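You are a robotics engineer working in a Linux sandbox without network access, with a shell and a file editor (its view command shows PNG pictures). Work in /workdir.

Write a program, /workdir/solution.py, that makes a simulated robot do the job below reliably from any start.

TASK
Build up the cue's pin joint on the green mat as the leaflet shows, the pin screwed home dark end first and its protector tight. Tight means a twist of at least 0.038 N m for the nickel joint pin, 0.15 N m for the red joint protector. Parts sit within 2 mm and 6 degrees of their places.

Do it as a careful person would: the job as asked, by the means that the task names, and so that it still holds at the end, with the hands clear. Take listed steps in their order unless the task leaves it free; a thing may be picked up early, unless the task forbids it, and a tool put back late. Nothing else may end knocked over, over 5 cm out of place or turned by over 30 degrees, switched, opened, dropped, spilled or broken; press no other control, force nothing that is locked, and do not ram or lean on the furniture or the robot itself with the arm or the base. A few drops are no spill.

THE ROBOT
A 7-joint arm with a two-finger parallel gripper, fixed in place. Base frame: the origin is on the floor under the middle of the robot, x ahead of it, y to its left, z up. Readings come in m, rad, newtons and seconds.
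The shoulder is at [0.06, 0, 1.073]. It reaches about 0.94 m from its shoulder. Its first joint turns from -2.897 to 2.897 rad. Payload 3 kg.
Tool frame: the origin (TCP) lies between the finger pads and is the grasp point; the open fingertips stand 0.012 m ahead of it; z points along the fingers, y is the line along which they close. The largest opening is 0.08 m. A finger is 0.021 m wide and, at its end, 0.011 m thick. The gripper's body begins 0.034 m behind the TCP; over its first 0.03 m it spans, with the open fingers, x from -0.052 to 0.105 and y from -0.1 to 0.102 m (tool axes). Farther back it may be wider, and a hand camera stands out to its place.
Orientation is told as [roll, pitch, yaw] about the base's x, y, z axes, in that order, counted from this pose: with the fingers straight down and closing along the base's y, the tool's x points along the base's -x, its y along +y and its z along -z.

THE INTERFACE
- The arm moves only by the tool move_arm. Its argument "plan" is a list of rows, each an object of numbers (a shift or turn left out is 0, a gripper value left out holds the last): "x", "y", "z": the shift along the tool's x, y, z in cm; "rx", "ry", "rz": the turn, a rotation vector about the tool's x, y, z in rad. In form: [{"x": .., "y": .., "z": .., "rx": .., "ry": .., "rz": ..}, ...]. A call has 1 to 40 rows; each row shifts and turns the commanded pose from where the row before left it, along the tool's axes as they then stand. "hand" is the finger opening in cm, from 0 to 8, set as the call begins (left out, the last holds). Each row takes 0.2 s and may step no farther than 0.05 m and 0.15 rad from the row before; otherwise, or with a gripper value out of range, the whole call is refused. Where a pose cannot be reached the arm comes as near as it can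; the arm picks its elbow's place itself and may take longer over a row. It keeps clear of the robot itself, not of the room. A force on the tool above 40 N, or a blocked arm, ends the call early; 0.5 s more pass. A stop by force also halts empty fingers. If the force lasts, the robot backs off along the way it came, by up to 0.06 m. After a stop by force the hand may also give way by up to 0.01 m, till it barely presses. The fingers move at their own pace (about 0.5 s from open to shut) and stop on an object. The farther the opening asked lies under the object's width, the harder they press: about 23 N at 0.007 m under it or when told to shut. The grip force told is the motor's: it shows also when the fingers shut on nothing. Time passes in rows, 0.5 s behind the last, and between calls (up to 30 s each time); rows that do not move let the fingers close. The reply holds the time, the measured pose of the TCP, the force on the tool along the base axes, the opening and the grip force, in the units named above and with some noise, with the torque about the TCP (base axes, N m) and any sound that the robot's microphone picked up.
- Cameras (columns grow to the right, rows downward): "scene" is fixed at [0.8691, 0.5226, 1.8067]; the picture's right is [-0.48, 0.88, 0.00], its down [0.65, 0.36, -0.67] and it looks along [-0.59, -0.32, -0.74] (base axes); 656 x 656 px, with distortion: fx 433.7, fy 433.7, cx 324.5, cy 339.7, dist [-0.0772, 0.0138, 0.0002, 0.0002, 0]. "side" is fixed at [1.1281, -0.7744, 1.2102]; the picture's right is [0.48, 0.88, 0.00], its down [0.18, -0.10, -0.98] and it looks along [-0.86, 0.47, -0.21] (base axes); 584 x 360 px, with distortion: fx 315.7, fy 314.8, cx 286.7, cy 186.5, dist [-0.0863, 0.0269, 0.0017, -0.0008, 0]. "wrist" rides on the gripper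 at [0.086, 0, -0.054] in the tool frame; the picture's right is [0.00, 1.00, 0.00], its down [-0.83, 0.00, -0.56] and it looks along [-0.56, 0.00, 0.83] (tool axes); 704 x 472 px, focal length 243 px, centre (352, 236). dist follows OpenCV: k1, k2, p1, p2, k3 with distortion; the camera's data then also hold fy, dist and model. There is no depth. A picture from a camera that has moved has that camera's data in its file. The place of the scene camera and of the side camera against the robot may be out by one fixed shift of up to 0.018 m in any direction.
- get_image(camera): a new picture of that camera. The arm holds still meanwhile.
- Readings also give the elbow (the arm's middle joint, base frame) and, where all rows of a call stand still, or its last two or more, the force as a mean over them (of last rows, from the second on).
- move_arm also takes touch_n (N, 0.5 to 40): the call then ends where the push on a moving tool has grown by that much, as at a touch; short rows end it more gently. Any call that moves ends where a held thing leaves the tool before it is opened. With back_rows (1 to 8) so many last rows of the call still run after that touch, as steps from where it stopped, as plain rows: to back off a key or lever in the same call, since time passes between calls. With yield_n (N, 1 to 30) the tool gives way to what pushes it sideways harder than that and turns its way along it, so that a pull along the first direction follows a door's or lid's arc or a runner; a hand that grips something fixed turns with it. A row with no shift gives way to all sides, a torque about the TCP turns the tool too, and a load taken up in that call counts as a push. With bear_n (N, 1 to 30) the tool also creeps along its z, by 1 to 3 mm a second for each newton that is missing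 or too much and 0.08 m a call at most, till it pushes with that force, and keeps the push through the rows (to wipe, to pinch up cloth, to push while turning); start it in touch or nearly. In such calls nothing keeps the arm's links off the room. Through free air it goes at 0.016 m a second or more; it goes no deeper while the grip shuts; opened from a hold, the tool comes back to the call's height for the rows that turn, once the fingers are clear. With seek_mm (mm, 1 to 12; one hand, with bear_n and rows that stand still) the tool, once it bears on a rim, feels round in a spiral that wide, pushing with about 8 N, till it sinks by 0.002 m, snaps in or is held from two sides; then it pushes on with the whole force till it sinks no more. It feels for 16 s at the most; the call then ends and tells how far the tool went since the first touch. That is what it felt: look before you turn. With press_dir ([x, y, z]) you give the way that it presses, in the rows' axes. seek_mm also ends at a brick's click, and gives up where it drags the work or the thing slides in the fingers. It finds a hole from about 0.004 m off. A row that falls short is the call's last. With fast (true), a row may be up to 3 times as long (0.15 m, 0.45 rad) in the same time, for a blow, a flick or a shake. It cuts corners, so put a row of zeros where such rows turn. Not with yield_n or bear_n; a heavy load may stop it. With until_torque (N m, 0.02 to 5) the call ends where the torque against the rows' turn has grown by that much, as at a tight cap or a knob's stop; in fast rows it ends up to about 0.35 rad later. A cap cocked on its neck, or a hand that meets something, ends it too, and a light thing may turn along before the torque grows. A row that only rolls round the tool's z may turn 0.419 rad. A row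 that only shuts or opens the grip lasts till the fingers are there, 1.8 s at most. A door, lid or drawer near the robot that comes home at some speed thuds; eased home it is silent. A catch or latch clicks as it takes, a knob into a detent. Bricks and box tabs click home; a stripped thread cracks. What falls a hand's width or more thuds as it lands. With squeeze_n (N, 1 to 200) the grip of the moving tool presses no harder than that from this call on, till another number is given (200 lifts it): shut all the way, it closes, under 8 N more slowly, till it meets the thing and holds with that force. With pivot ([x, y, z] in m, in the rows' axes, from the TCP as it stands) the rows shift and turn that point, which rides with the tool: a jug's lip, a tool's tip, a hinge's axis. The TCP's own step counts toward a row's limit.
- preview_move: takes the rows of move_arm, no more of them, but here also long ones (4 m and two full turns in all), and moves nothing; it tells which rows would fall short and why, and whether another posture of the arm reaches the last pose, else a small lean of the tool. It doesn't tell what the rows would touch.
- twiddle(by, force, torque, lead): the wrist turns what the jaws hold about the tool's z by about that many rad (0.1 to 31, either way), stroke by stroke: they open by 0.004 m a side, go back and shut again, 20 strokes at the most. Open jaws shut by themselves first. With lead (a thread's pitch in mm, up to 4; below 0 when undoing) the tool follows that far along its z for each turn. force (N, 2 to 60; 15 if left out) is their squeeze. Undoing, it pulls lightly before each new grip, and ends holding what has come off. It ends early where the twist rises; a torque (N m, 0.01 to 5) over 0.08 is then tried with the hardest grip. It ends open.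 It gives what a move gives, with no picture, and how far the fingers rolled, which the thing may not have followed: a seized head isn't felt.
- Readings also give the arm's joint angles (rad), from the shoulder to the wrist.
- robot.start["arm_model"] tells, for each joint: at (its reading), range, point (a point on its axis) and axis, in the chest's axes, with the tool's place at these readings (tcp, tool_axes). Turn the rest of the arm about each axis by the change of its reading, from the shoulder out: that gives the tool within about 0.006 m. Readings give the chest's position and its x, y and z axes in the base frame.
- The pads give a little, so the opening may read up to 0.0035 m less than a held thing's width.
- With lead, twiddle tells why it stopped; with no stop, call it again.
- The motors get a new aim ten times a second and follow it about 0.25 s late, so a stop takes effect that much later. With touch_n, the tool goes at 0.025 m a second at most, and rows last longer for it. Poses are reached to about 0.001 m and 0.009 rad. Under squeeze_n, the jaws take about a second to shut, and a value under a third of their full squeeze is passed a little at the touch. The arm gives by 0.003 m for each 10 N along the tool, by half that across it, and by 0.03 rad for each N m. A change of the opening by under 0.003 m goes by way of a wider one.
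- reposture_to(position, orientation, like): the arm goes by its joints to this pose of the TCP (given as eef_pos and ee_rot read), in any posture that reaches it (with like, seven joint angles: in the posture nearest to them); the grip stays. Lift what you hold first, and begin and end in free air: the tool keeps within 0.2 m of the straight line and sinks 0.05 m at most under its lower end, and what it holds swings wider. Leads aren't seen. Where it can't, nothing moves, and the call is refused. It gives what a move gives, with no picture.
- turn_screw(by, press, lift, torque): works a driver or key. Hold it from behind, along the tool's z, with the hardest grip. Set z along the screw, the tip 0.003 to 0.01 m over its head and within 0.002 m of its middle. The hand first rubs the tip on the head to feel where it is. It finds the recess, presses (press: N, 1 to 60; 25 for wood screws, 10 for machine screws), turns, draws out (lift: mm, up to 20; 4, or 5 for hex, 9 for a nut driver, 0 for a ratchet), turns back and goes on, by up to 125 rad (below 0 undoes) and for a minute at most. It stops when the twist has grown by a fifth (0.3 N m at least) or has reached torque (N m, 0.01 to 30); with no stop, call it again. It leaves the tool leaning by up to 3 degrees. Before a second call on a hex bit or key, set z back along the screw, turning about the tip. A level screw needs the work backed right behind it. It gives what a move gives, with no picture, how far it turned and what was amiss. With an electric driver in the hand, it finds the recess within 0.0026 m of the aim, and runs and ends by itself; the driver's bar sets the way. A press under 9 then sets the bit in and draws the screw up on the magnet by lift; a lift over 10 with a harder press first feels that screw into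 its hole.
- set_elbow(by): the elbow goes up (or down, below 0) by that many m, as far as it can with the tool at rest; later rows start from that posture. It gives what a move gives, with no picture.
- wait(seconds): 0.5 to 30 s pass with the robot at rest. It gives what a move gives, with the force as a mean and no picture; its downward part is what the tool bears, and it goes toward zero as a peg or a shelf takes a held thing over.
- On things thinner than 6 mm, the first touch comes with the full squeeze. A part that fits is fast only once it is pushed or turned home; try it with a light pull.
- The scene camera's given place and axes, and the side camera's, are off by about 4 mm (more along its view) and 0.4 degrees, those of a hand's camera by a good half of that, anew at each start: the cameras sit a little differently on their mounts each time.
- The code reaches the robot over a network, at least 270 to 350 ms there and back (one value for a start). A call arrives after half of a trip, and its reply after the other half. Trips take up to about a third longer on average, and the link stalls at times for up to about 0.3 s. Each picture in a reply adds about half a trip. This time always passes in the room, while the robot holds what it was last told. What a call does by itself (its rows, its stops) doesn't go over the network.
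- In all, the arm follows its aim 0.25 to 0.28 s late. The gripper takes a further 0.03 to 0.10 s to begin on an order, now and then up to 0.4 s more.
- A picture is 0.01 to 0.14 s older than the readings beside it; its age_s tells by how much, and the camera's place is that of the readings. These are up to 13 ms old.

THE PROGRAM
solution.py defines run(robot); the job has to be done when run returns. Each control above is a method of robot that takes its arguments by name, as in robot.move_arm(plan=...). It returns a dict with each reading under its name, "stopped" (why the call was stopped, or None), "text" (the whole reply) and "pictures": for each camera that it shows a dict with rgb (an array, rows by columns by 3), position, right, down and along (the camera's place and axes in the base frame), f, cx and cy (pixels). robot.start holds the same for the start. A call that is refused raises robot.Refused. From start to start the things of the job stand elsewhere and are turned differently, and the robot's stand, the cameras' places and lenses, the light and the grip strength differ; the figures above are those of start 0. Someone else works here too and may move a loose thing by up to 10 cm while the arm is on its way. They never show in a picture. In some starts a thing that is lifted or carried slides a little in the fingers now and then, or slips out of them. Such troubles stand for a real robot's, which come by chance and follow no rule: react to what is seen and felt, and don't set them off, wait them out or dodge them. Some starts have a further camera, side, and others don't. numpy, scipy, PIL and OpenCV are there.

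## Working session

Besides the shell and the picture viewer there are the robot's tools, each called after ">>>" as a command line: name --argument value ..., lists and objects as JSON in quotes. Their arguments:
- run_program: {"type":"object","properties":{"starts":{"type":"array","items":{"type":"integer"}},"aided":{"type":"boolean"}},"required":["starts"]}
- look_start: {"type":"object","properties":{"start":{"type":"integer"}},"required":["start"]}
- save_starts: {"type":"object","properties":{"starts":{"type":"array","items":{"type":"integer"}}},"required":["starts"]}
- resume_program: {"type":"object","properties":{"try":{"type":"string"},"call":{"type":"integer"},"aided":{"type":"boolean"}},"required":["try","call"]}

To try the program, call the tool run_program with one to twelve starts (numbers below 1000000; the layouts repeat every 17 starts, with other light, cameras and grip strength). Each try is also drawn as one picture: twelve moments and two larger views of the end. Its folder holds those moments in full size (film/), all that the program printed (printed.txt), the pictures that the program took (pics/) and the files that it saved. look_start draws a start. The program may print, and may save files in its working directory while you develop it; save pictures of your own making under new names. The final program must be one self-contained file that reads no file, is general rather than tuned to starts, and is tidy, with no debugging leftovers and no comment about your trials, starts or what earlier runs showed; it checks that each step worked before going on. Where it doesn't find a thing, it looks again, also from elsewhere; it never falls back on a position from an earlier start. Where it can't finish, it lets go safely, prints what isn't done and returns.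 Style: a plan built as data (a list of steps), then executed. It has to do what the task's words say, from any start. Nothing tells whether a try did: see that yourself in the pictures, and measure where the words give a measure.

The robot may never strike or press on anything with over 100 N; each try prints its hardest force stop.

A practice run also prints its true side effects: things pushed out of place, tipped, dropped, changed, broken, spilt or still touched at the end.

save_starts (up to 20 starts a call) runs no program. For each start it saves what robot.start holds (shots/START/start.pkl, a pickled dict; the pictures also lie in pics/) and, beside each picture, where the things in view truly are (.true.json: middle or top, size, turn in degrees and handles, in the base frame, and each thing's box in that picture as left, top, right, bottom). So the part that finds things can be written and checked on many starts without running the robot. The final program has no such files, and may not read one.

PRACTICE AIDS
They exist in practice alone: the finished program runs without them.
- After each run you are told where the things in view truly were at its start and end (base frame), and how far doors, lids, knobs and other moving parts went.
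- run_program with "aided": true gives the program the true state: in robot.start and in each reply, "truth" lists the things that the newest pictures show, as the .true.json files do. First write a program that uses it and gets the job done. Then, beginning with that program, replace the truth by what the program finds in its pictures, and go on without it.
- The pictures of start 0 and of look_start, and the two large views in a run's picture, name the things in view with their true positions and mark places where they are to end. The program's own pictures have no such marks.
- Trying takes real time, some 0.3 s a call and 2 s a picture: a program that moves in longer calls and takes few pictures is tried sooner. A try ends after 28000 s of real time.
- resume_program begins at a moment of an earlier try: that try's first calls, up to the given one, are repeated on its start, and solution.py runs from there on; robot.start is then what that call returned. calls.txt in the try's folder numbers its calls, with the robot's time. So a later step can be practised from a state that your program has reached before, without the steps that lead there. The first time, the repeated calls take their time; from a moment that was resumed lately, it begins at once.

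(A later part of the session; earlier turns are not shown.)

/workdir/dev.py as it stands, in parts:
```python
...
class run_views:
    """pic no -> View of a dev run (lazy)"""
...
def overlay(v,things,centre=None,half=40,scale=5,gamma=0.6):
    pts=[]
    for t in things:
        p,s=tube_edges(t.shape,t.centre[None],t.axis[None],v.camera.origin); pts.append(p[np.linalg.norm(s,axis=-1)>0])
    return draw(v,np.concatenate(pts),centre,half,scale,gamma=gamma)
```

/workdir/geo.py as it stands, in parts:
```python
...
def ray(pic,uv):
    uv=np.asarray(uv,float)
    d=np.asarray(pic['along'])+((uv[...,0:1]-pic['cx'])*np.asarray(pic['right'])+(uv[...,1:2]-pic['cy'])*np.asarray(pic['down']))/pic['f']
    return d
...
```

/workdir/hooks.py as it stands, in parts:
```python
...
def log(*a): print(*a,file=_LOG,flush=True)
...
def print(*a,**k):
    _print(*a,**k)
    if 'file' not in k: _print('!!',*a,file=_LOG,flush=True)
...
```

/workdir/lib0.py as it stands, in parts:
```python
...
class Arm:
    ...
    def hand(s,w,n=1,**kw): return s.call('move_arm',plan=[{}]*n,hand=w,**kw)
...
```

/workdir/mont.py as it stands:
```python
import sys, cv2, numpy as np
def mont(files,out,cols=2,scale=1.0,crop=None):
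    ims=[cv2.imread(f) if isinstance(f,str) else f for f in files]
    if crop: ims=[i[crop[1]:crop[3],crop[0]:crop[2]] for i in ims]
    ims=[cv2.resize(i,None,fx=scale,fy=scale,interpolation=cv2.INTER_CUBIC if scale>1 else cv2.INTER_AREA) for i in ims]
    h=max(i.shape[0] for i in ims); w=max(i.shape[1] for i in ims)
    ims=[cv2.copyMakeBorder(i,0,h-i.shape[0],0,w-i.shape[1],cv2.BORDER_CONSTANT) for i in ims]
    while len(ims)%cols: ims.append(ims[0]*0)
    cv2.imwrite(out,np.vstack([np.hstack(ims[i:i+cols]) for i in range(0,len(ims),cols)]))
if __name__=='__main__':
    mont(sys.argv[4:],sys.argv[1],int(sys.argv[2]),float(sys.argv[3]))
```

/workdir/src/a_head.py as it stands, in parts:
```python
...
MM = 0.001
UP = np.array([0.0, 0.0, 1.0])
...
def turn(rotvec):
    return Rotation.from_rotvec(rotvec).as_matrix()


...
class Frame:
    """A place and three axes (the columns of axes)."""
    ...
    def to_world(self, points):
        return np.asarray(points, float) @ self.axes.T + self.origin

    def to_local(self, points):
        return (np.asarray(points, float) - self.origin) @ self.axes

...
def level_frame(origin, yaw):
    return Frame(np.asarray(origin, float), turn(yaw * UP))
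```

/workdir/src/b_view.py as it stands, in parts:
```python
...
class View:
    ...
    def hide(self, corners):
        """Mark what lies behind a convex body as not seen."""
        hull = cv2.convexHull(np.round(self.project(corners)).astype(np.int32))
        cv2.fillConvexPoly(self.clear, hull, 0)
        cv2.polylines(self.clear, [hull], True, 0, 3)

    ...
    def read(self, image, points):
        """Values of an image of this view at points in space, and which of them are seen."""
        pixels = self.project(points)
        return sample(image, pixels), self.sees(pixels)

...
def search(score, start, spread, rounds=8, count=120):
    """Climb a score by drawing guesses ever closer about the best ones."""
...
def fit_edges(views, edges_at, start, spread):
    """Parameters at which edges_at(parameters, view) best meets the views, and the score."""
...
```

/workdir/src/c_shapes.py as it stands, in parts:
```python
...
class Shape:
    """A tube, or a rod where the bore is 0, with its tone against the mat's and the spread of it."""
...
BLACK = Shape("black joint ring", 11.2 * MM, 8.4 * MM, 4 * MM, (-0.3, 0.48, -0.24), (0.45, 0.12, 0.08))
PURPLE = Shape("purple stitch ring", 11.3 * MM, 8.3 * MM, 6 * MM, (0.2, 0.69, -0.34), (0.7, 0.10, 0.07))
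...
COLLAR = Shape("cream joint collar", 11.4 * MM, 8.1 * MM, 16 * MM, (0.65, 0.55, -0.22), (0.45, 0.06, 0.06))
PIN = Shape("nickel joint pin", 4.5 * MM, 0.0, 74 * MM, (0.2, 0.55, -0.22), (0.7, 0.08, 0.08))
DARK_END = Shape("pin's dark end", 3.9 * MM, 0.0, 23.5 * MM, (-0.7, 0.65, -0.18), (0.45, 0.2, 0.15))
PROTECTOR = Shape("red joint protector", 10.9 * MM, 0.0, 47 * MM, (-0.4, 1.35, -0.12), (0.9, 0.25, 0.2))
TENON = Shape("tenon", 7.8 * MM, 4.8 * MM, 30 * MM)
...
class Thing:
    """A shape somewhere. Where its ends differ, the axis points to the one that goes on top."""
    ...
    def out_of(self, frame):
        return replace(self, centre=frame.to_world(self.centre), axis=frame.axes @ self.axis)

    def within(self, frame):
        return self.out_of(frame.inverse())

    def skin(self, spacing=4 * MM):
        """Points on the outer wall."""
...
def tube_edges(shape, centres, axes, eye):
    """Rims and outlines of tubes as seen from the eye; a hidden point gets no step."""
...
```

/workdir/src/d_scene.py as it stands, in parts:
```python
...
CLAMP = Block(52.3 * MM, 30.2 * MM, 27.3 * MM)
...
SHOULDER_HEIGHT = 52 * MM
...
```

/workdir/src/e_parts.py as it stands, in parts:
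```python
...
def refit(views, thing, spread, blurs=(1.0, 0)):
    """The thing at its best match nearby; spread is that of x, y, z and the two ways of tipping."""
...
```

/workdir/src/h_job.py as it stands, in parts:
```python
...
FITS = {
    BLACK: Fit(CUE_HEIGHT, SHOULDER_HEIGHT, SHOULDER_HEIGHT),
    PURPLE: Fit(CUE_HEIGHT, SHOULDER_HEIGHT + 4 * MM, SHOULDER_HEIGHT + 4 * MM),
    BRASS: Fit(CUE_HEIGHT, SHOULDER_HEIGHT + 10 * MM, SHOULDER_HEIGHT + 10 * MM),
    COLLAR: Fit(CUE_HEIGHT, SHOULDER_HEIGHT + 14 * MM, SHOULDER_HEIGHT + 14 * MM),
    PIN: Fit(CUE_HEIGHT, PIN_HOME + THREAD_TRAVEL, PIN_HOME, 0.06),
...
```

View /workdir/v/m.png

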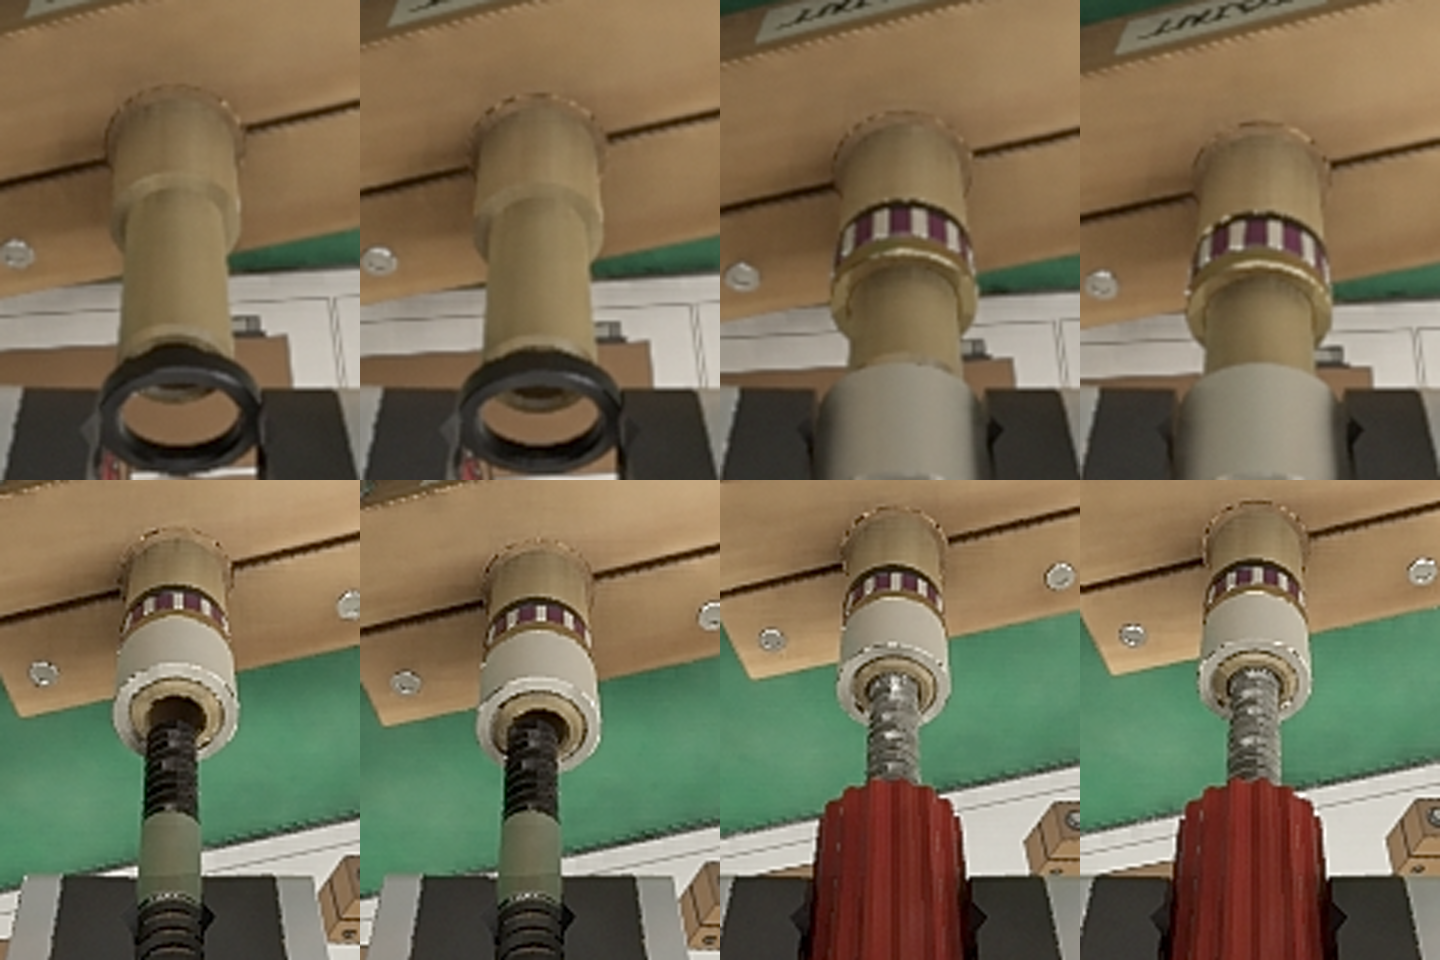

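```bash
cd /workdir && cat > /tmp/c.py <<'E'
exec(open('/workdir/dev.py').read())
import re
SHAFT=Shape('shaft',11.2*MM,0,SHOULDER_HEIGHT-CLAMP.height)
SH={'black':BLACK,'cream':COLLAR,'nickel':PIN,'red':PROTECTOR}
def locate(v,frame,top,use):
    things=[Thing(SHAFT,frame.origin+UP*(SHOULDER_HEIGHT+CLAMP.height)/2,UP),top]
    E=[[e[0] for e in tube_edges(t.shape,t.centre[None],t.axis[None],v.camera.origin)] for t in things]
    p,s=CLAMP.edges(3*MM); E.append([frame.to_world(p),s@frame.axes.T])
    edges=[np.concatenate([E[i][k] for i in use]) for k in (0,1)]
    return fit_edges([v],lambda sh,_:(edges[0]+sh[:,None],edges[1]),np.zeros(3),np.array([1.5,1.5,0.01 if 2 not in use else 1.0])*MM)
for s in map(int,sys.argv[1:]):
    run='runs/022_start%d'%s; V=run_views(run); T=open(run+'/log.txt').read()
    cue=np.array(re.search(r'cue \[(.*?)\]',T).group(1).split(),float)*MM; frame=level_frame(cue,0)
    for l in T.split('\n'):
        if l.startswith('  HELD'): c=np.array(re.search(r'\[(.*?)\]',l).group(1).split(),float)*MM; a=np.radians(float(l.split()[-1]))
        if l.startswith('  TRUE'): tr=np.array(eval(l.split('centre')[1]))
        if 'EXP' not in l: continue
        sh=SH[l.split()[1]]; k=int(re.search(r'pic (\d+)',l).group(1)); v=V[k]; h0,h1=map(float,re.search(r'h (\S+) -> (\S+)',l).groups())
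        held=Thing(sh,c,np.array([-np.sin(a),0,-np.cos(a)])).out_of(v.hand)
        v.hide(replace(held,shape=replace(sh,radius=sh.radius+2*MM)).skin())
        top=Thing(TENON,cue+UP*.067,UP) if sh is BLACK else Thing(PURPLE,cue+UP*.059,UP) if sh is COLLAR else Thing(COLLAR,cue+UP*.074,UP)
        out='%d %-6s %-8s %s'%(s,l.split()[1],l[l.index('('):l.index(')')+1],'IN ' if h1-h0<-1.5 or h0<-2.5 else '   ')
        for use in ((0,1),(0,1,2)):
            sft,sc=locate(v,frame,top,use); ray=held.foot-v.camera.origin; foot=v.camera.origin+ray*(cue[2]+sft[2]+FITS[sh].meets-v.camera.origin[2])/ray[2]
            m=(foot-cue-sft)@turn(v.hand.yaw*UP)*1000; out+=' | miss %5.1f %5.1f dz %4.1f sft %s %.2f'%(m[0],m[1],(foot-held.foot)[2]*1000,np.round(sft*1000,1),sc)
        true=(tr-{11:[.24,.753,0],19:[.39,.653,0],27:[.39,.603,0]}[s])@turn(v.hand.yaw*UP)*1000
        print(out,'| true %.1f %.1f'%tuple(true[:2]),flush=True)
E
export OMP_NUM_THREADS=1; python /tmp/c.py 19 > /tmp/o1 & python /tmp/c.py 27 11 > /tmp/o2; wait; cat /tmp/o1 /tmp/o2 | sed 's/sft \[[^]]*\] //1' | grep -v "^11 cream\|^19 red"
```

```text
19 black  (4, 0)       | miss   8.3   0.7 dz -3.9 0.32 | miss   8.1   0.7 dz -3.0 sft [1.3 0.2 0.9] 0.46 | true 6.1 0.6
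19 black  (-4, 0)      | miss  -2.0   0.7 dz -2.8 0.32 | miss  -1.7   0.7 dz -2.6 sft [0.3 1.1 0.2] 0.47 | true -3.2 0.2
19 black  (0, 3)       | miss   2.1   2.9 dz -3.0 0.34 | miss   2.3   2.9 dz -2.5 sft [-0.5 -0.1  0.5] 0.47 | true 1.2 3.4
19 black  (3, 0)       | miss   6.1   0.9 dz -3.1 0.31 | miss   5.9   1.0 dz -2.5 sft [ 1.1 -0.   0.6] 0.46 | true 4.8 1.3
19 black  (-3, 0)  IN  | miss  -1.1   1.0 dz -1.9 0.32 | miss  -0.8   1.0 dz -1.7 sft [-0.   0.9  0.1] 0.47 | true -1.2 0.7
19 black  (0, -2)      | miss   2.6  -1.4 dz -2.6 0.32 | miss   2.8  -1.3 dz -2.5 sft [ 0.5 -0.2  0.1] 0.46 | true 1.5 -1.7
19 black  (2, 0)       | miss   5.8   0.2 dz -2.9 0.32 | miss   5.9   0.2 dz -2.5 sft [-0.2  0.2  0.3] 0.47 | true 5.1 0.3
19 black  (-2, 0)  IN  | miss -12.7  -0.3 dz  7.9 0.32 | miss -12.0  -0.2 dz  7.6 sft [-0.5  0.4 -0.4] 0.47 | true 0.0 0.0
19 black  (1, 0)       | miss   3.7  -0.5 dz -2.7 0.31 | miss   4.1  -0.4 dz -2.4 sft [0.5 0.9 0.3] 0.46 | true 3.2 -0.2
19 black  (-1, 0)  IN  | miss  -8.1   0.4 dz  4.1 0.33 | miss  -8.0   0.5 dz  4.8 sft [0.7 0.3 0.7] 0.47 | true 0.0 0.0
19 black  (0, 1)       | miss   1.3   0.7 dz -1.7 0.32 | miss   2.0   0.7 dz -2.1 sft [ 0.9  0.4 -0.4] 0.47 | true 1.9 0.5
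19 cream  (4, 0)       | miss   3.9  -0.9 dz -1.1 0.33 | miss   4.5  -0.7 dz -1.1 sft [-0.2  0.7  0. ] 0.43 | true 4.4 -0.9
19 cream  (-4, 0)      | miss  -2.5   0.7 dz -1.1 0.37 | miss  -1.4   0.9 dz -1.3 sft [-0.1  0.3 -0.2] 0.47 | true -2.2 0.4
19 cream  (0, 3)       | miss   0.5   3.5 dz -0.9 0.34 | miss   1.7   3.7 dz -1.4 sft [ 0.7  1.1 -0.5] 0.44 | true 1.2 3.4
19 cream  (3, 0)       | miss   3.3   0.3 dz -1.3 0.34 | miss   3.8   0.6 dz -1.2 sft [-0.   0.5  0.1] 0.44 | true 2.9 0.8
19 cream  (-3, 0)  IN  | miss  -0.7   0.1 dz -2.0 0.36 | miss  -1.0   0.1 dz -1.2 sft [-0.6  0.4  0.8] 0.46 | true -2.2 0.4
19 cream  (0, -2)      | miss   0.6  -2.2 dz -1.3 0.36 | miss   0.9  -2.0 dz -0.8 sft [ 0.7 -0.2  0.5] 0.44 | true 0.5 -1.9
19 cream  (2, 0)       | miss   2.5   0.5 dz -0.3 0.35 | miss   4.2   0.6 dz -1.6 sft [ 0.6  0.2 -1.3] 0.43 | true 2.9 0.8
19 cream  (-2, 0)  IN  | miss  -2.1  -0.2 dz -0.9 0.37 | miss  -1.3   0.0 dz -0.2 sft [ 0.1 -0.9  0.7] 0.46 | true -1.0 -0.3
19 cream  (1, 0)       | miss   1.4  -0.0 dz -0.8 0.33 | miss   2.9   0.2 dz -1.5 sft [-0.2  0.8 -0.6] 0.44 | true 1.9 0.5
19 cream  (-1, 0)  IN  | miss  -1.9   0.1 dz  0.2 0.36 | miss  -1.8   0.3 dz  0.8 sft [-0.3  0.1  0.6] 0.46 | true 0.0 0.0
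19 cream  (0, 1)   IN  | miss  -3.0  -0.1 dz  0.6 0.37 | miss  -2.2   0.1 dz  0.9 sft [0.3 0.6 0.3] 0.46 | true 0.0 0.0
19 nickel (4, 0)       | miss   3.3  -1.2 dz  0.2 0.38 | miss   3.4  -0.9 dz -0.2 sft [ 0.1  0.1 -0.4] 0.49 | true 4.4 -0.9
19 nickel (-4, 0)      | miss  -4.4   0.3 dz  0.3 0.38 | miss  -4.0   0.5 dz  0.4 sft [0.5 0.2 0.1] 0.51 | true -3.2 0.2
19 nickel (0, 3)       | miss  -0.8   2.9 dz  0.3 0.37 | miss  -0.8   2.9 dz -0.1 sft [ 0.4  0.7 -0.3] 0.49 | true -0.8 2.9
19 nickel (3, 0)       | miss   2.1  -0.4 dz -0.6 0.37 | miss   2.2  -0.4 dz -0.1 sft [-0.   0.5  0.4] 0.49 | true 2.2 -0.4
19 nickel (-3, 0)      | miss  -3.8  -0.6 dz  1.1 0.38 | miss  -2.9  -0.5 dz  0.3 sft [-0.5  1.1 -0.9] 0.50 | true -1.9 -0.5
19 nickel (0, -2)      | miss  -1.2  -1.4 dz  1.3 0.39 | miss  -1.2  -1.4 dz  1.3 sft [ 0.6  1.2 -0. ] 0.50 | true 0.3 -1.0
19 nickel (2, 0)       | miss   1.7  -0.3 dz  0.6 0.37 | miss   2.1  -0.1 dz  0.1 sft [ 0.3  0.1 -0.5] 0.49 | true 2.2 -0.4
19 nickel (-2, 0)      | miss  -3.0   0.8 dz -0.1 0.37 | miss  -3.0   0.7 dz  1.1 sft [0.3 0.1 1.2] 0.49 | true -2.2 0.5
19 nickel (1, 0)       | miss   1.0   1.3 dz  1.1 0.37 | miss   1.1   1.6 dz  0.3 sft [ 0.2  0.5 -0.8] 0.50 | true 1.7 1.5
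19 nickel (-1, 0)  IN  | miss  -2.2  -0.1 dz  2.5 0.37 | miss  -2.1  -0.0 dz  1.9 sft [ 0.   0.7 -0.7] 0.50 | true 0.0 0.0
19 nickel (0, 1)   IN  | miss  -1.8   0.6 dz  2.7 0.35 | miss  -1.5   0.8 dz  1.3 sft [ 0.9  0.4 -1.4] 0.48 | true -0.3 1.0
27 black  (4, 0)       | miss   4.2  -0.3 dz -0.1 0.35 | miss   4.5  -0.2 dz -0.2 sft [ 0.9 -0.6 -0.1] 0.50 | true 3.2 -0.2
27 black  (-4, 0)      | miss  -3.8  -0.3 dz  0.1 0.32 | miss  -3.0  -0.2 dz -0.6 sft [ 0.3  0.5 -0.8] 0.50 | true -5.1 -0.3
27 black  (0, 3)       | miss  -0.9   3.0 dz -0.3 0.34 | miss  -0.2   3.0 dz -0.5 sft [-0.4  0.6 -0.2] 0.51 | true -1.7 2.6
27 black  (3, 0)       | miss   3.2  -0.6 dz -1.0 0.35 | miss   3.2  -0.6 dz -0.3 sft [-0.1  0.1  0.8] 0.50 | true 2.2 -0.5
27 black  (-3, 0)      | miss  -2.9   0.0 dz -0.1 0.33 | miss  -2.3   0.1 dz -0.5 sft [-0.3 -0.3 -0.5] 0.50 | true -4.1 -0.1
27 black  (0, -2)      | miss  -0.9  -3.1 dz -0.3 0.35 | miss  -0.3  -3.0 dz -0.4 sft [ 0.1  0.9 -0.1] 0.51 | true -1.2 -3.4
27 black  (2, 0)   IN  | miss   0.4  -0.4 dz  0.9 0.32 | miss   1.3  -0.3 dz  0.5 sft [-0.6  0.4 -0.4] 0.50 | true 1.2 -0.7
27 black  (-2, 0)      | miss  -1.8  -0.6 dz -0.3 0.36 | miss  -1.2  -0.6 dz -0.4 sft [-0.2  0.1 -0.1] 0.51 | true -2.9 -0.8
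27 black  (1, 0)       | miss  -0.3  -1.4 dz  0.8 0.34 | miss   0.3  -1.3 dz  0.3 sft [-0.7 -0.4 -0.5] 0.51 | true -0.7 -1.2
27 black  (-1, 0)      | miss  -1.7  -0.0 dz  0.3 0.32 | miss  -0.8  -0.1 dz -0.5 sft [-0.   0.1 -0.7] 0.51 | true -1.9 -0.5
27 black  (0, 1)   IN  | miss  -0.4   0.9 dz -0.4 0.36 | miss  -0.5   0.9 dz  0.6 sft [-0.7  0.7  0.9] 0.51 | true -1.2 0.7
27 cream  (4, 0)       | miss   3.4  -1.2 dz -0.4 0.39 | miss   4.0  -0.9 dz -0.8 sft [-0.2  0.4 -0.4] 0.50 | true 2.4 -1.4
27 cream  (-4, 0)      | miss  -3.8  -0.3 dz  0.3 0.43 | miss  -3.1  -0.4 dz -0.5 sft [-0.6  0.5 -0.8] 0.53 | true -4.1 -0.1
27 cream  (0, 3)       | miss   0.2   2.1 dz -0.1 0.43 | miss   0.5   2.2 dz -0.6 sft [-0.   0.9 -0.6] 0.53 | true -0.5 1.9
27 cream  (3, 0)       | miss   2.7   0.4 dz -0.5 0.41 | miss   3.0   0.5 dz -0.4 sft [-0.8  0.4  0.1] 0.51 | true 1.9 0.5
27 cream  (-3, 0)      | miss  -2.5  -0.4 dz -0.7 0.42 | miss  -2.3  -0.4 dz -0.6 sft [-0.4  0.7  0. ] 0.53 | true -3.9 -1.0
27 cream  (0, -2)      | miss   0.5  -3.9 dz -0.4 0.41 | miss   0.6  -3.9 dz -0.5 sft [-0.2  0.8 -0.1] 0.52 | true 0.1 -4.1
27 cream  (2, 0)   IN  | miss  -1.5   0.0 dz  1.4 0.42 | miss  -0.8   0.1 dz  1.2 sft [ 1.   0.1 -0.2] 0.52 | true 0.0 0.0
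27 cream  (-2, 0)      | miss  -2.2  -1.2 dz -0.2 0.43 | miss  -1.8  -1.1 dz -0.7 sft [-0.1  0.9 -0.5] 0.54 | true -2.9 -0.8
27 cream  (1, 0)   IN  | miss  -1.2  -0.1 dz  0.9 0.42 | miss  -1.2  -0.1 dz  1.3 sft [-0.6  1.1  0.3] 0.53 | true 0.0 0.0
27 cream  (-1, 0)      | miss  -1.4  -1.4 dz -0.0 0.42 | miss  -0.8  -1.2 dz -0.7 sft [-0.3  1.1 -0.7] 0.53 | true -1.7 -1.5
27 cream  (0, 1)   IN  | miss  -1.2   0.4 dz  0.8 0.43 | miss  -0.7   0.4 dz  0.2 sft [-0.7  0.  -0.7] 0.53 | true -1.2 0.7
27 nickel (4, 0)       | miss   3.5  -0.7 dz -0.2 0.49 | miss   4.0  -0.6 dz -1.0 sft [-0.3  0.1 -0.8] 0.57 | true 4.4 -0.9
27 nickel (-4, 0)      | miss  -3.5   0.1 dz -1.0 0.49 | miss  -3.5   0.4 dz -0.5 sft [0.4 0.2 0.5] 0.58 | true -2.2 0.4
27 nickel (0, 3)       | miss  -0.4   2.2 dz -0.4 0.48 | miss  -0.4   2.3 dz -0.7 sft [-0.9  0.7 -0.4] 0.57 | true 0.5 2.2
27 nickel (3, 0)       | miss   3.4  -0.4 dz -0.1 0.49 | miss   4.0  -0.3 dz -1.4 sft [ 0.1  0.5 -1.3] 0.58 | true 4.4 -0.9
27 nickel (-3, 0)  IN  | miss  -2.6  -0.0 dz -0.3 0.49 | miss  -2.0   0.0 dz -0.8 sft [-1.  -0.  -0.6] 0.57 | true -1.0 -0.3
27 nickel (0, -2)      | miss  -0.5  -2.7 dz -0.7 0.49 | miss  -0.4  -2.6 dz -0.8 sft [-0.4  0.6 -0.1] 0.58 | true 0.8 -2.9
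27 nickel (2, 0)       | miss   1.6  -0.4 dz -0.4 0.49 | miss   2.2  -0.3 dz -1.2 sft [-0.5  0.8 -0.9] 0.58 | true 3.2 -0.2
27 nickel (-2, 0)  IN  | miss  -2.4  -0.0 dz  0.6 0.49 | miss  -1.8  -0.1 dz -0.1 sft [-0.1  0.  -0.7] 0.57 | true 0.0 0.0
27 nickel (1, 0)       | miss   0.6  -1.1 dz  0.3 0.51 | miss   1.0  -1.2 dz -0.8 sft [-0.1  0.4 -1.1] 0.59 | true 2.4 -1.4
27 nickel (-1, 0)  IN  | miss  -1.8  -0.1 dz  1.8 0.47 | miss  -1.3  -0.1 dz  0.6 sft [-0.6  0.5 -1.2] 0.58 | true 1.0 0.3
27 nickel (0, 1)   IN  | miss  -1.6  -0.2 dz  1.5 0.49 | miss  -1.5  -0.1 dz  0.9 sft [-0.4  0.9 -0.6] 0.58 | true 1.0 0.3
27 red    (4, 0)   IN  | miss   5.7   0.2 dz -2.6 0.47 | miss   5.5   0.3 dz -1.9 sft [-0.1  0.6  0.6] 0.55 | true 1.0 0.3
27 red    (-4, 0)      | miss  -1.6  -0.4 dz -2.3 0.46 | miss  -0.7  -0.1 dz -3.0 sft [ 0.1  0.5 -0.8] 0.55 | true -6.1 -0.6
27 red    (0, 3)   IN  | miss   2.1   2.6 dz -2.0 0.47 | miss   2.4   2.6 dz -2.5 sft [-0.3  1.1 -0.5] 0.56 | true -2.7 2.4
27 red    (3, 0)   IN  | miss   5.8  -0.6 dz -2.2 0.46 | miss   6.2  -0.6 dz -2.8 sft [ 0.1 -0.  -0.6] 0.55 | true 1.2 -0.7
27 red    (-3, 0)      | miss   0.6  -0.1 dz -3.0 0.45 | miss   0.9  -0.1 dz -3.5 sft [-0.   0.9 -0.5] 0.55 | true -5.1 -0.3
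27 red    (0, -2)  IN  | miss   1.8  -2.2 dz -1.0 0.43 | miss   3.3  -2.2 dz -3.0 sft [ 0.5  1.3 -2.1] 0.54 | true -1.4 -2.4
27 red    (2, 0)   IN  | miss  -1.2  -0.1 dz  2.2 0.47 | miss  -0.8  -0.1 dz  1.3 sft [-0.1  0.2 -0.9] 0.55 | true -1.0 -0.3
27 red    (-2, 0)      | miss   0.4  -0.2 dz -2.2 0.44 | miss   1.2  -0.2 dz -3.1 sft [-0.1 -0.2 -1. ] 0.55 | true -4.1 -0.1
27 red    (1, 0)   IN  | miss  -0.1  -0.3 dz  0.4 0.48 | miss  -0.2  -0.2 dz  0.6 sft [-0.5  1.   0.2] 0.55 | true -1.0 -0.3
27 red    (-1, 0)  IN  | miss  -2.0  -0.2 dz  1.4 0.46 | miss  -1.8  -0.2 dz  1.3 sft [ 0.2  1.1 -0.1] 0.55 | true -1.9 -0.5
27 red    (0, 1)   IN  | miss  -2.9   0.3 dz  2.6 0.45 | miss  -1.8   0.3 dz  1.3 sft [ 0.1  0.5 -1.3] 0.55 | true -1.9 -0.5
11 black  (4, 0)       | miss   6.6   0.6 dz -1.2 0.33 | miss   7.2   0.6 dz -1.7 sft [ 0.2 -0.6 -0.5] 0.48 | true 5.0 1.0
11 black  (-4, 0)      | miss  -1.4   0.8 dz -1.9 0.32 | miss  -0.6   0.8 dz -1.8 sft [0.4 0.2 0. ] 0.48 | true -3.0 1.0
11 black  (0, 3)       | miss   1.4   4.2 dz -2.5 0.34 | miss   1.3   4.1 dz -2.0 sft [ 0.6 -0.4  0.6] 0.50 | true -1.0 4.0
11 black  (3, 0)       | miss   5.6   0.2 dz -0.7 0.33 | miss   6.2   0.2 dz -1.8 sft [ 0.6  0.7 -1.1] 0.49 | true 5.0 -0.0
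11 black  (-3, 0)      | miss  -1.7   1.0 dz -1.2 0.32 | miss  -0.7   1.0 dz -1.7 sft [ 0.9 -0.9 -0.5] 0.48 | true -2.0 1.0
11 black  (0, -2)      | miss   1.2  -0.7 dz -0.4 0.34 | miss   2.2  -0.8 dz -1.6 sft [-0.4 -0.  -1.3] 0.50 | true 1.0 -1.0
11 black  (2, 0)       | miss   4.7  -1.4 dz -1.5 0.33 | miss   5.0  -1.4 dz -1.6 sft [ 0.4 -0.9 -0.2] 0.49 | true 3.0 -1.0
11 black  (-2, 0)  IN  | miss  -0.7   0.2 dz -0.8 0.32 | miss  -0.1   0.2 dz -1.1 sft [ 0.4  0.4 -0.3] 0.48 | true -1.0 0.0
11 black  (1, 0)       | miss   2.9   2.1 dz -1.1 0.32 | miss   3.5   2.1 dz -1.6 sft [ 0.9 -0.6 -0.6] 0.48 | true 2.0 2.0
11 black  (-1, 0)  IN  | miss  -3.4  -0.2 dz  1.9 0.32 | miss  -2.2  -0.2 dz  1.0 sft [ 0.1  0.1 -1. ] 0.48 | true 0.0 0.0
11 black  (0, 1)       | miss   0.6   1.1 dz -0.1 0.31 | miss   1.5   1.2 dz -1.1 sft [ 0.7 -0.7 -1. ] 0.48 | true 1.0 1.0
```

```bash
cd /workdir && for s in 19 27 11; do grep -v "^    #" runs/022_start$s/log.txt | grep -B1 "EXP" | awk '/TRUE/{z=$NF; t=$0; sub(/.*tilt /,"",t); t=t+0} /EXP/{if($2!=p) printf "\n%s: ",$2; p=$2; printf "%s/%s ",substr(z,3,3),t}'; done; echo; grep "CHECK.*nickel" runs/022_start27/log.txt; grep -A3 "ONE.*red" runs/022_start27/log.txt | grep -v "#" | head -8
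```

```text
black: 825/2 824/1 824/1 824/0 824/0 824/1 824/0 814/1 824/1 817/1 824/1 
cream: 83]/1 83]/0 83]/0 83]/0 83]/0 83]/0 83]/0 829/1 83]/0 829/0 828/0 
nickel: 86]/0 86]/0 86]/0 86]/0 86]/0 86]/0 86]/0 86]/0 86]/0 859/0 859/0 
red: 883/1 885/1 884/1 88]/1 885/1 882/1 878/1 885/1 88]/1 885/1 88]/1 
black: 824/2 825/2 825/2 824/1 825/2 824/1 823/1 825/1 824/1 825/1 824/0 
cream: 83]/0 83]/1 83]/1 83]/0 83]/0 83]/0 829/0 83]/1 829/0 83]/0 83]/0 
nickel: 86]/1 86]/1 86]/1 86]/1 86]/1 86]/1 86]/1 859/1 86]/1 859/1 859/1 
red: 884/3 884/4 883/4 884/3 884/4 883/3 88]/4 884/3 88]/3 88]/4 88]/3 
black: 825/1 824/0 824/0 824/0 824/1 824/0 824/1 824/1 824/1 822/1 824/1 
cream: 831/3 83]/3 831/3 831/3 831/3 831/3 831/3 831/3 831/3 831/3 831/3 
  CHECK pic 101 nickel [390.6 603.1 829.7] tilt 0 sc 0.51 err [ 0.6  0.1 -3.3] ttilt 0 off [ 0.   0.1 -1.1]
  CHECK pic 103 nickel [390.2 602.9 819.6] tilt 0 sc 0.51 err [ 0.2 -0.1 -2.4] ttilt 0 off [-0.4 -0.1 -1. ]
  ONE pic 106 red [383.5 382.4 763.1] tilt 0 sc 0.77 err [ 0.5  0.4 -0.9] ttilt 0 moved [-0.2 -0.5  0. ]
--
  ONE pic 107 red [390.5 606.4 911.9] tilt 3 sc 0.79 err [ 1.5  3.4 -0.1] ttilt 0 moved [0.9 2.1 0. ]
  HELD [-2.3 -0.   2. ] pitch 3.7
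  TRUE in hand [1.7 1.  1.7] tilt 0 centre [0.389, 0.603, 0.912]
--
  ONE pic 119 red [389.9 604.3 906.7] tilt 1 sc 0.78 err [ 0.9  2.3 -0.3] ttilt 3 moved [ 0.2  0.  -0. ]
  HELD [-2.4 -0.   2. ] pitch 3.6
```

```bash
cd /workdir && cat > /tmp/h.py <<'E'
exec(open('/workdir/dev.py').read())
import re
SH={'black':BLACK,'cream':COLLAR,'nickel':PIN,'red':PROTECTOR}
D=[]
for s in (19,27,11):
    run='runs/022_start%d'%s; V=run_views(run); T=open(run+'/log.txt').read(); cur=None
    for l in T.split('\n'):
        if l.startswith('  ONE'): hover=int(l.split()[2])
        if l.startswith('  TRUE'): tr=np.array(eval(l.split('centre')[1]))
        if 'EXP' not in l: continue
        k=int(re.search(r'pic (\d+)',l).group(1)); r=V.d[k]; h=Frame(r[4],r[5])
        if cur!=l.split()[1]: cur=l.split()[1]; D.append((s,cur,hover,[]))
        D[-1][3].append(h.to_local(tr))
pickle.dump([(s,n,k,np.mean(p,0)) for s,n,k,p in D],open('/tmp/held.pkl','wb'))
ims=[]
for s,n,k,p in D:
    v=run_views('runs/022_start%d'%s)[k]; c=np.mean(p,0); sh=SH[n]
    t=Thing(sh,c,-UP)
    if sh is PIN: t=Thing(DARK_END,c+UP*(38-11.75)*MM,-UP)
    t=t.out_of(v.hand)
    a=refit([v],t,[2*MM,2*MM,0,0,0]); b=refit([v],t,[2*MM,2*MM,0,.04,.04])
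    print(s,n,'true',c*1000,'| upright',(a.within(v.hand).centre-t.within(v.hand).centre)*1000,'%.3f'%a.score,'| free',(b.within(v.hand).centre-t.within(v.hand).centre)*1000,b.within(v.hand).axis,'%.3f'%b.score)
    if s!=11: ims.append(overlay(v,[t],half=80,scale=3) if sh is PROTECTOR else overlay(v,[t],half=34,scale=7))
cv2.imwrite('v/m.png',np.vstack([np.hstack(ims[:4]),np.hstack(ims[4:])]))
E
python /tmp/h.py
```

```text
19 black true [ 0.8   0.07 12.21] | upright [-1.51  0.14 -0.01] 0.632 | free [-1.39  0.19 -0.01] [ 0.02 -0.02 -1.  ] 0.637
19 cream true [-0.31 -0.18  4.37] | upright [-0.79  0.2   0.  ] 0.409 | free [-1.2   0.83  0.01] [ 0.01 -0.04 -1.  ] 0.444
19 nickel true [ 0.25 -0.02 10.1 ] | upright [ 2.33 -0.17 -0.01] 0.611 | free [ 0.54 -0.09 -0.  ] [ 0.05 -0.02 -1.  ] 0.650
19 red true [0.8  0.11 0.47] | upright [-1.05  0.18 -0.  ] 0.522 | free [-1.56  0.12 -0.  ] [-0.04  0.   -1.  ] 0.648
27 black true [0.51 0.18 9.89] | upright [-0.02  0.47 -0.  ] 0.629 | free [-0.51  0.13  0.  ] [ 0.03  0.05 -1.  ] 0.666
27 cream true [-0.72  0.08  4.27] | upright [-0.65  0.1   0.  ] 0.541 | free [-1.5   0.04  0.01] [ 0.04  0.   -1.  ] 0.569
27 nickel true [-1.43  0.03 10.81] | upright [ 1.27 -0.25 -0.  ] 0.620 | free [ 0.9  -0.13 -0.  ] [ 0.04 -0.01 -1.  ] 0.671
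27 red true [0.06 0.12 1.44] | upright [-0.73 -0.37  0.  ] 0.602 | free [-1.62 -0.31  0.01] [-0.05 -0.01 -1.  ] 0.792
11 black true [ 0.42 -0.24 11.93] | upright [-0.05  0.22 -0.  ] 0.610 | free [-0.05  0.32 -0.  ] [ 0.01  0.03 -1.  ] 0.631
11 cream true [ 0.13 -0.13  8.4 ] | upright [-0.38 -0.15 -0.  ] 0.460 | free [-0.39  0.17 -0.  ] [ 0.   -0.02 -1.  ] 0.466
```

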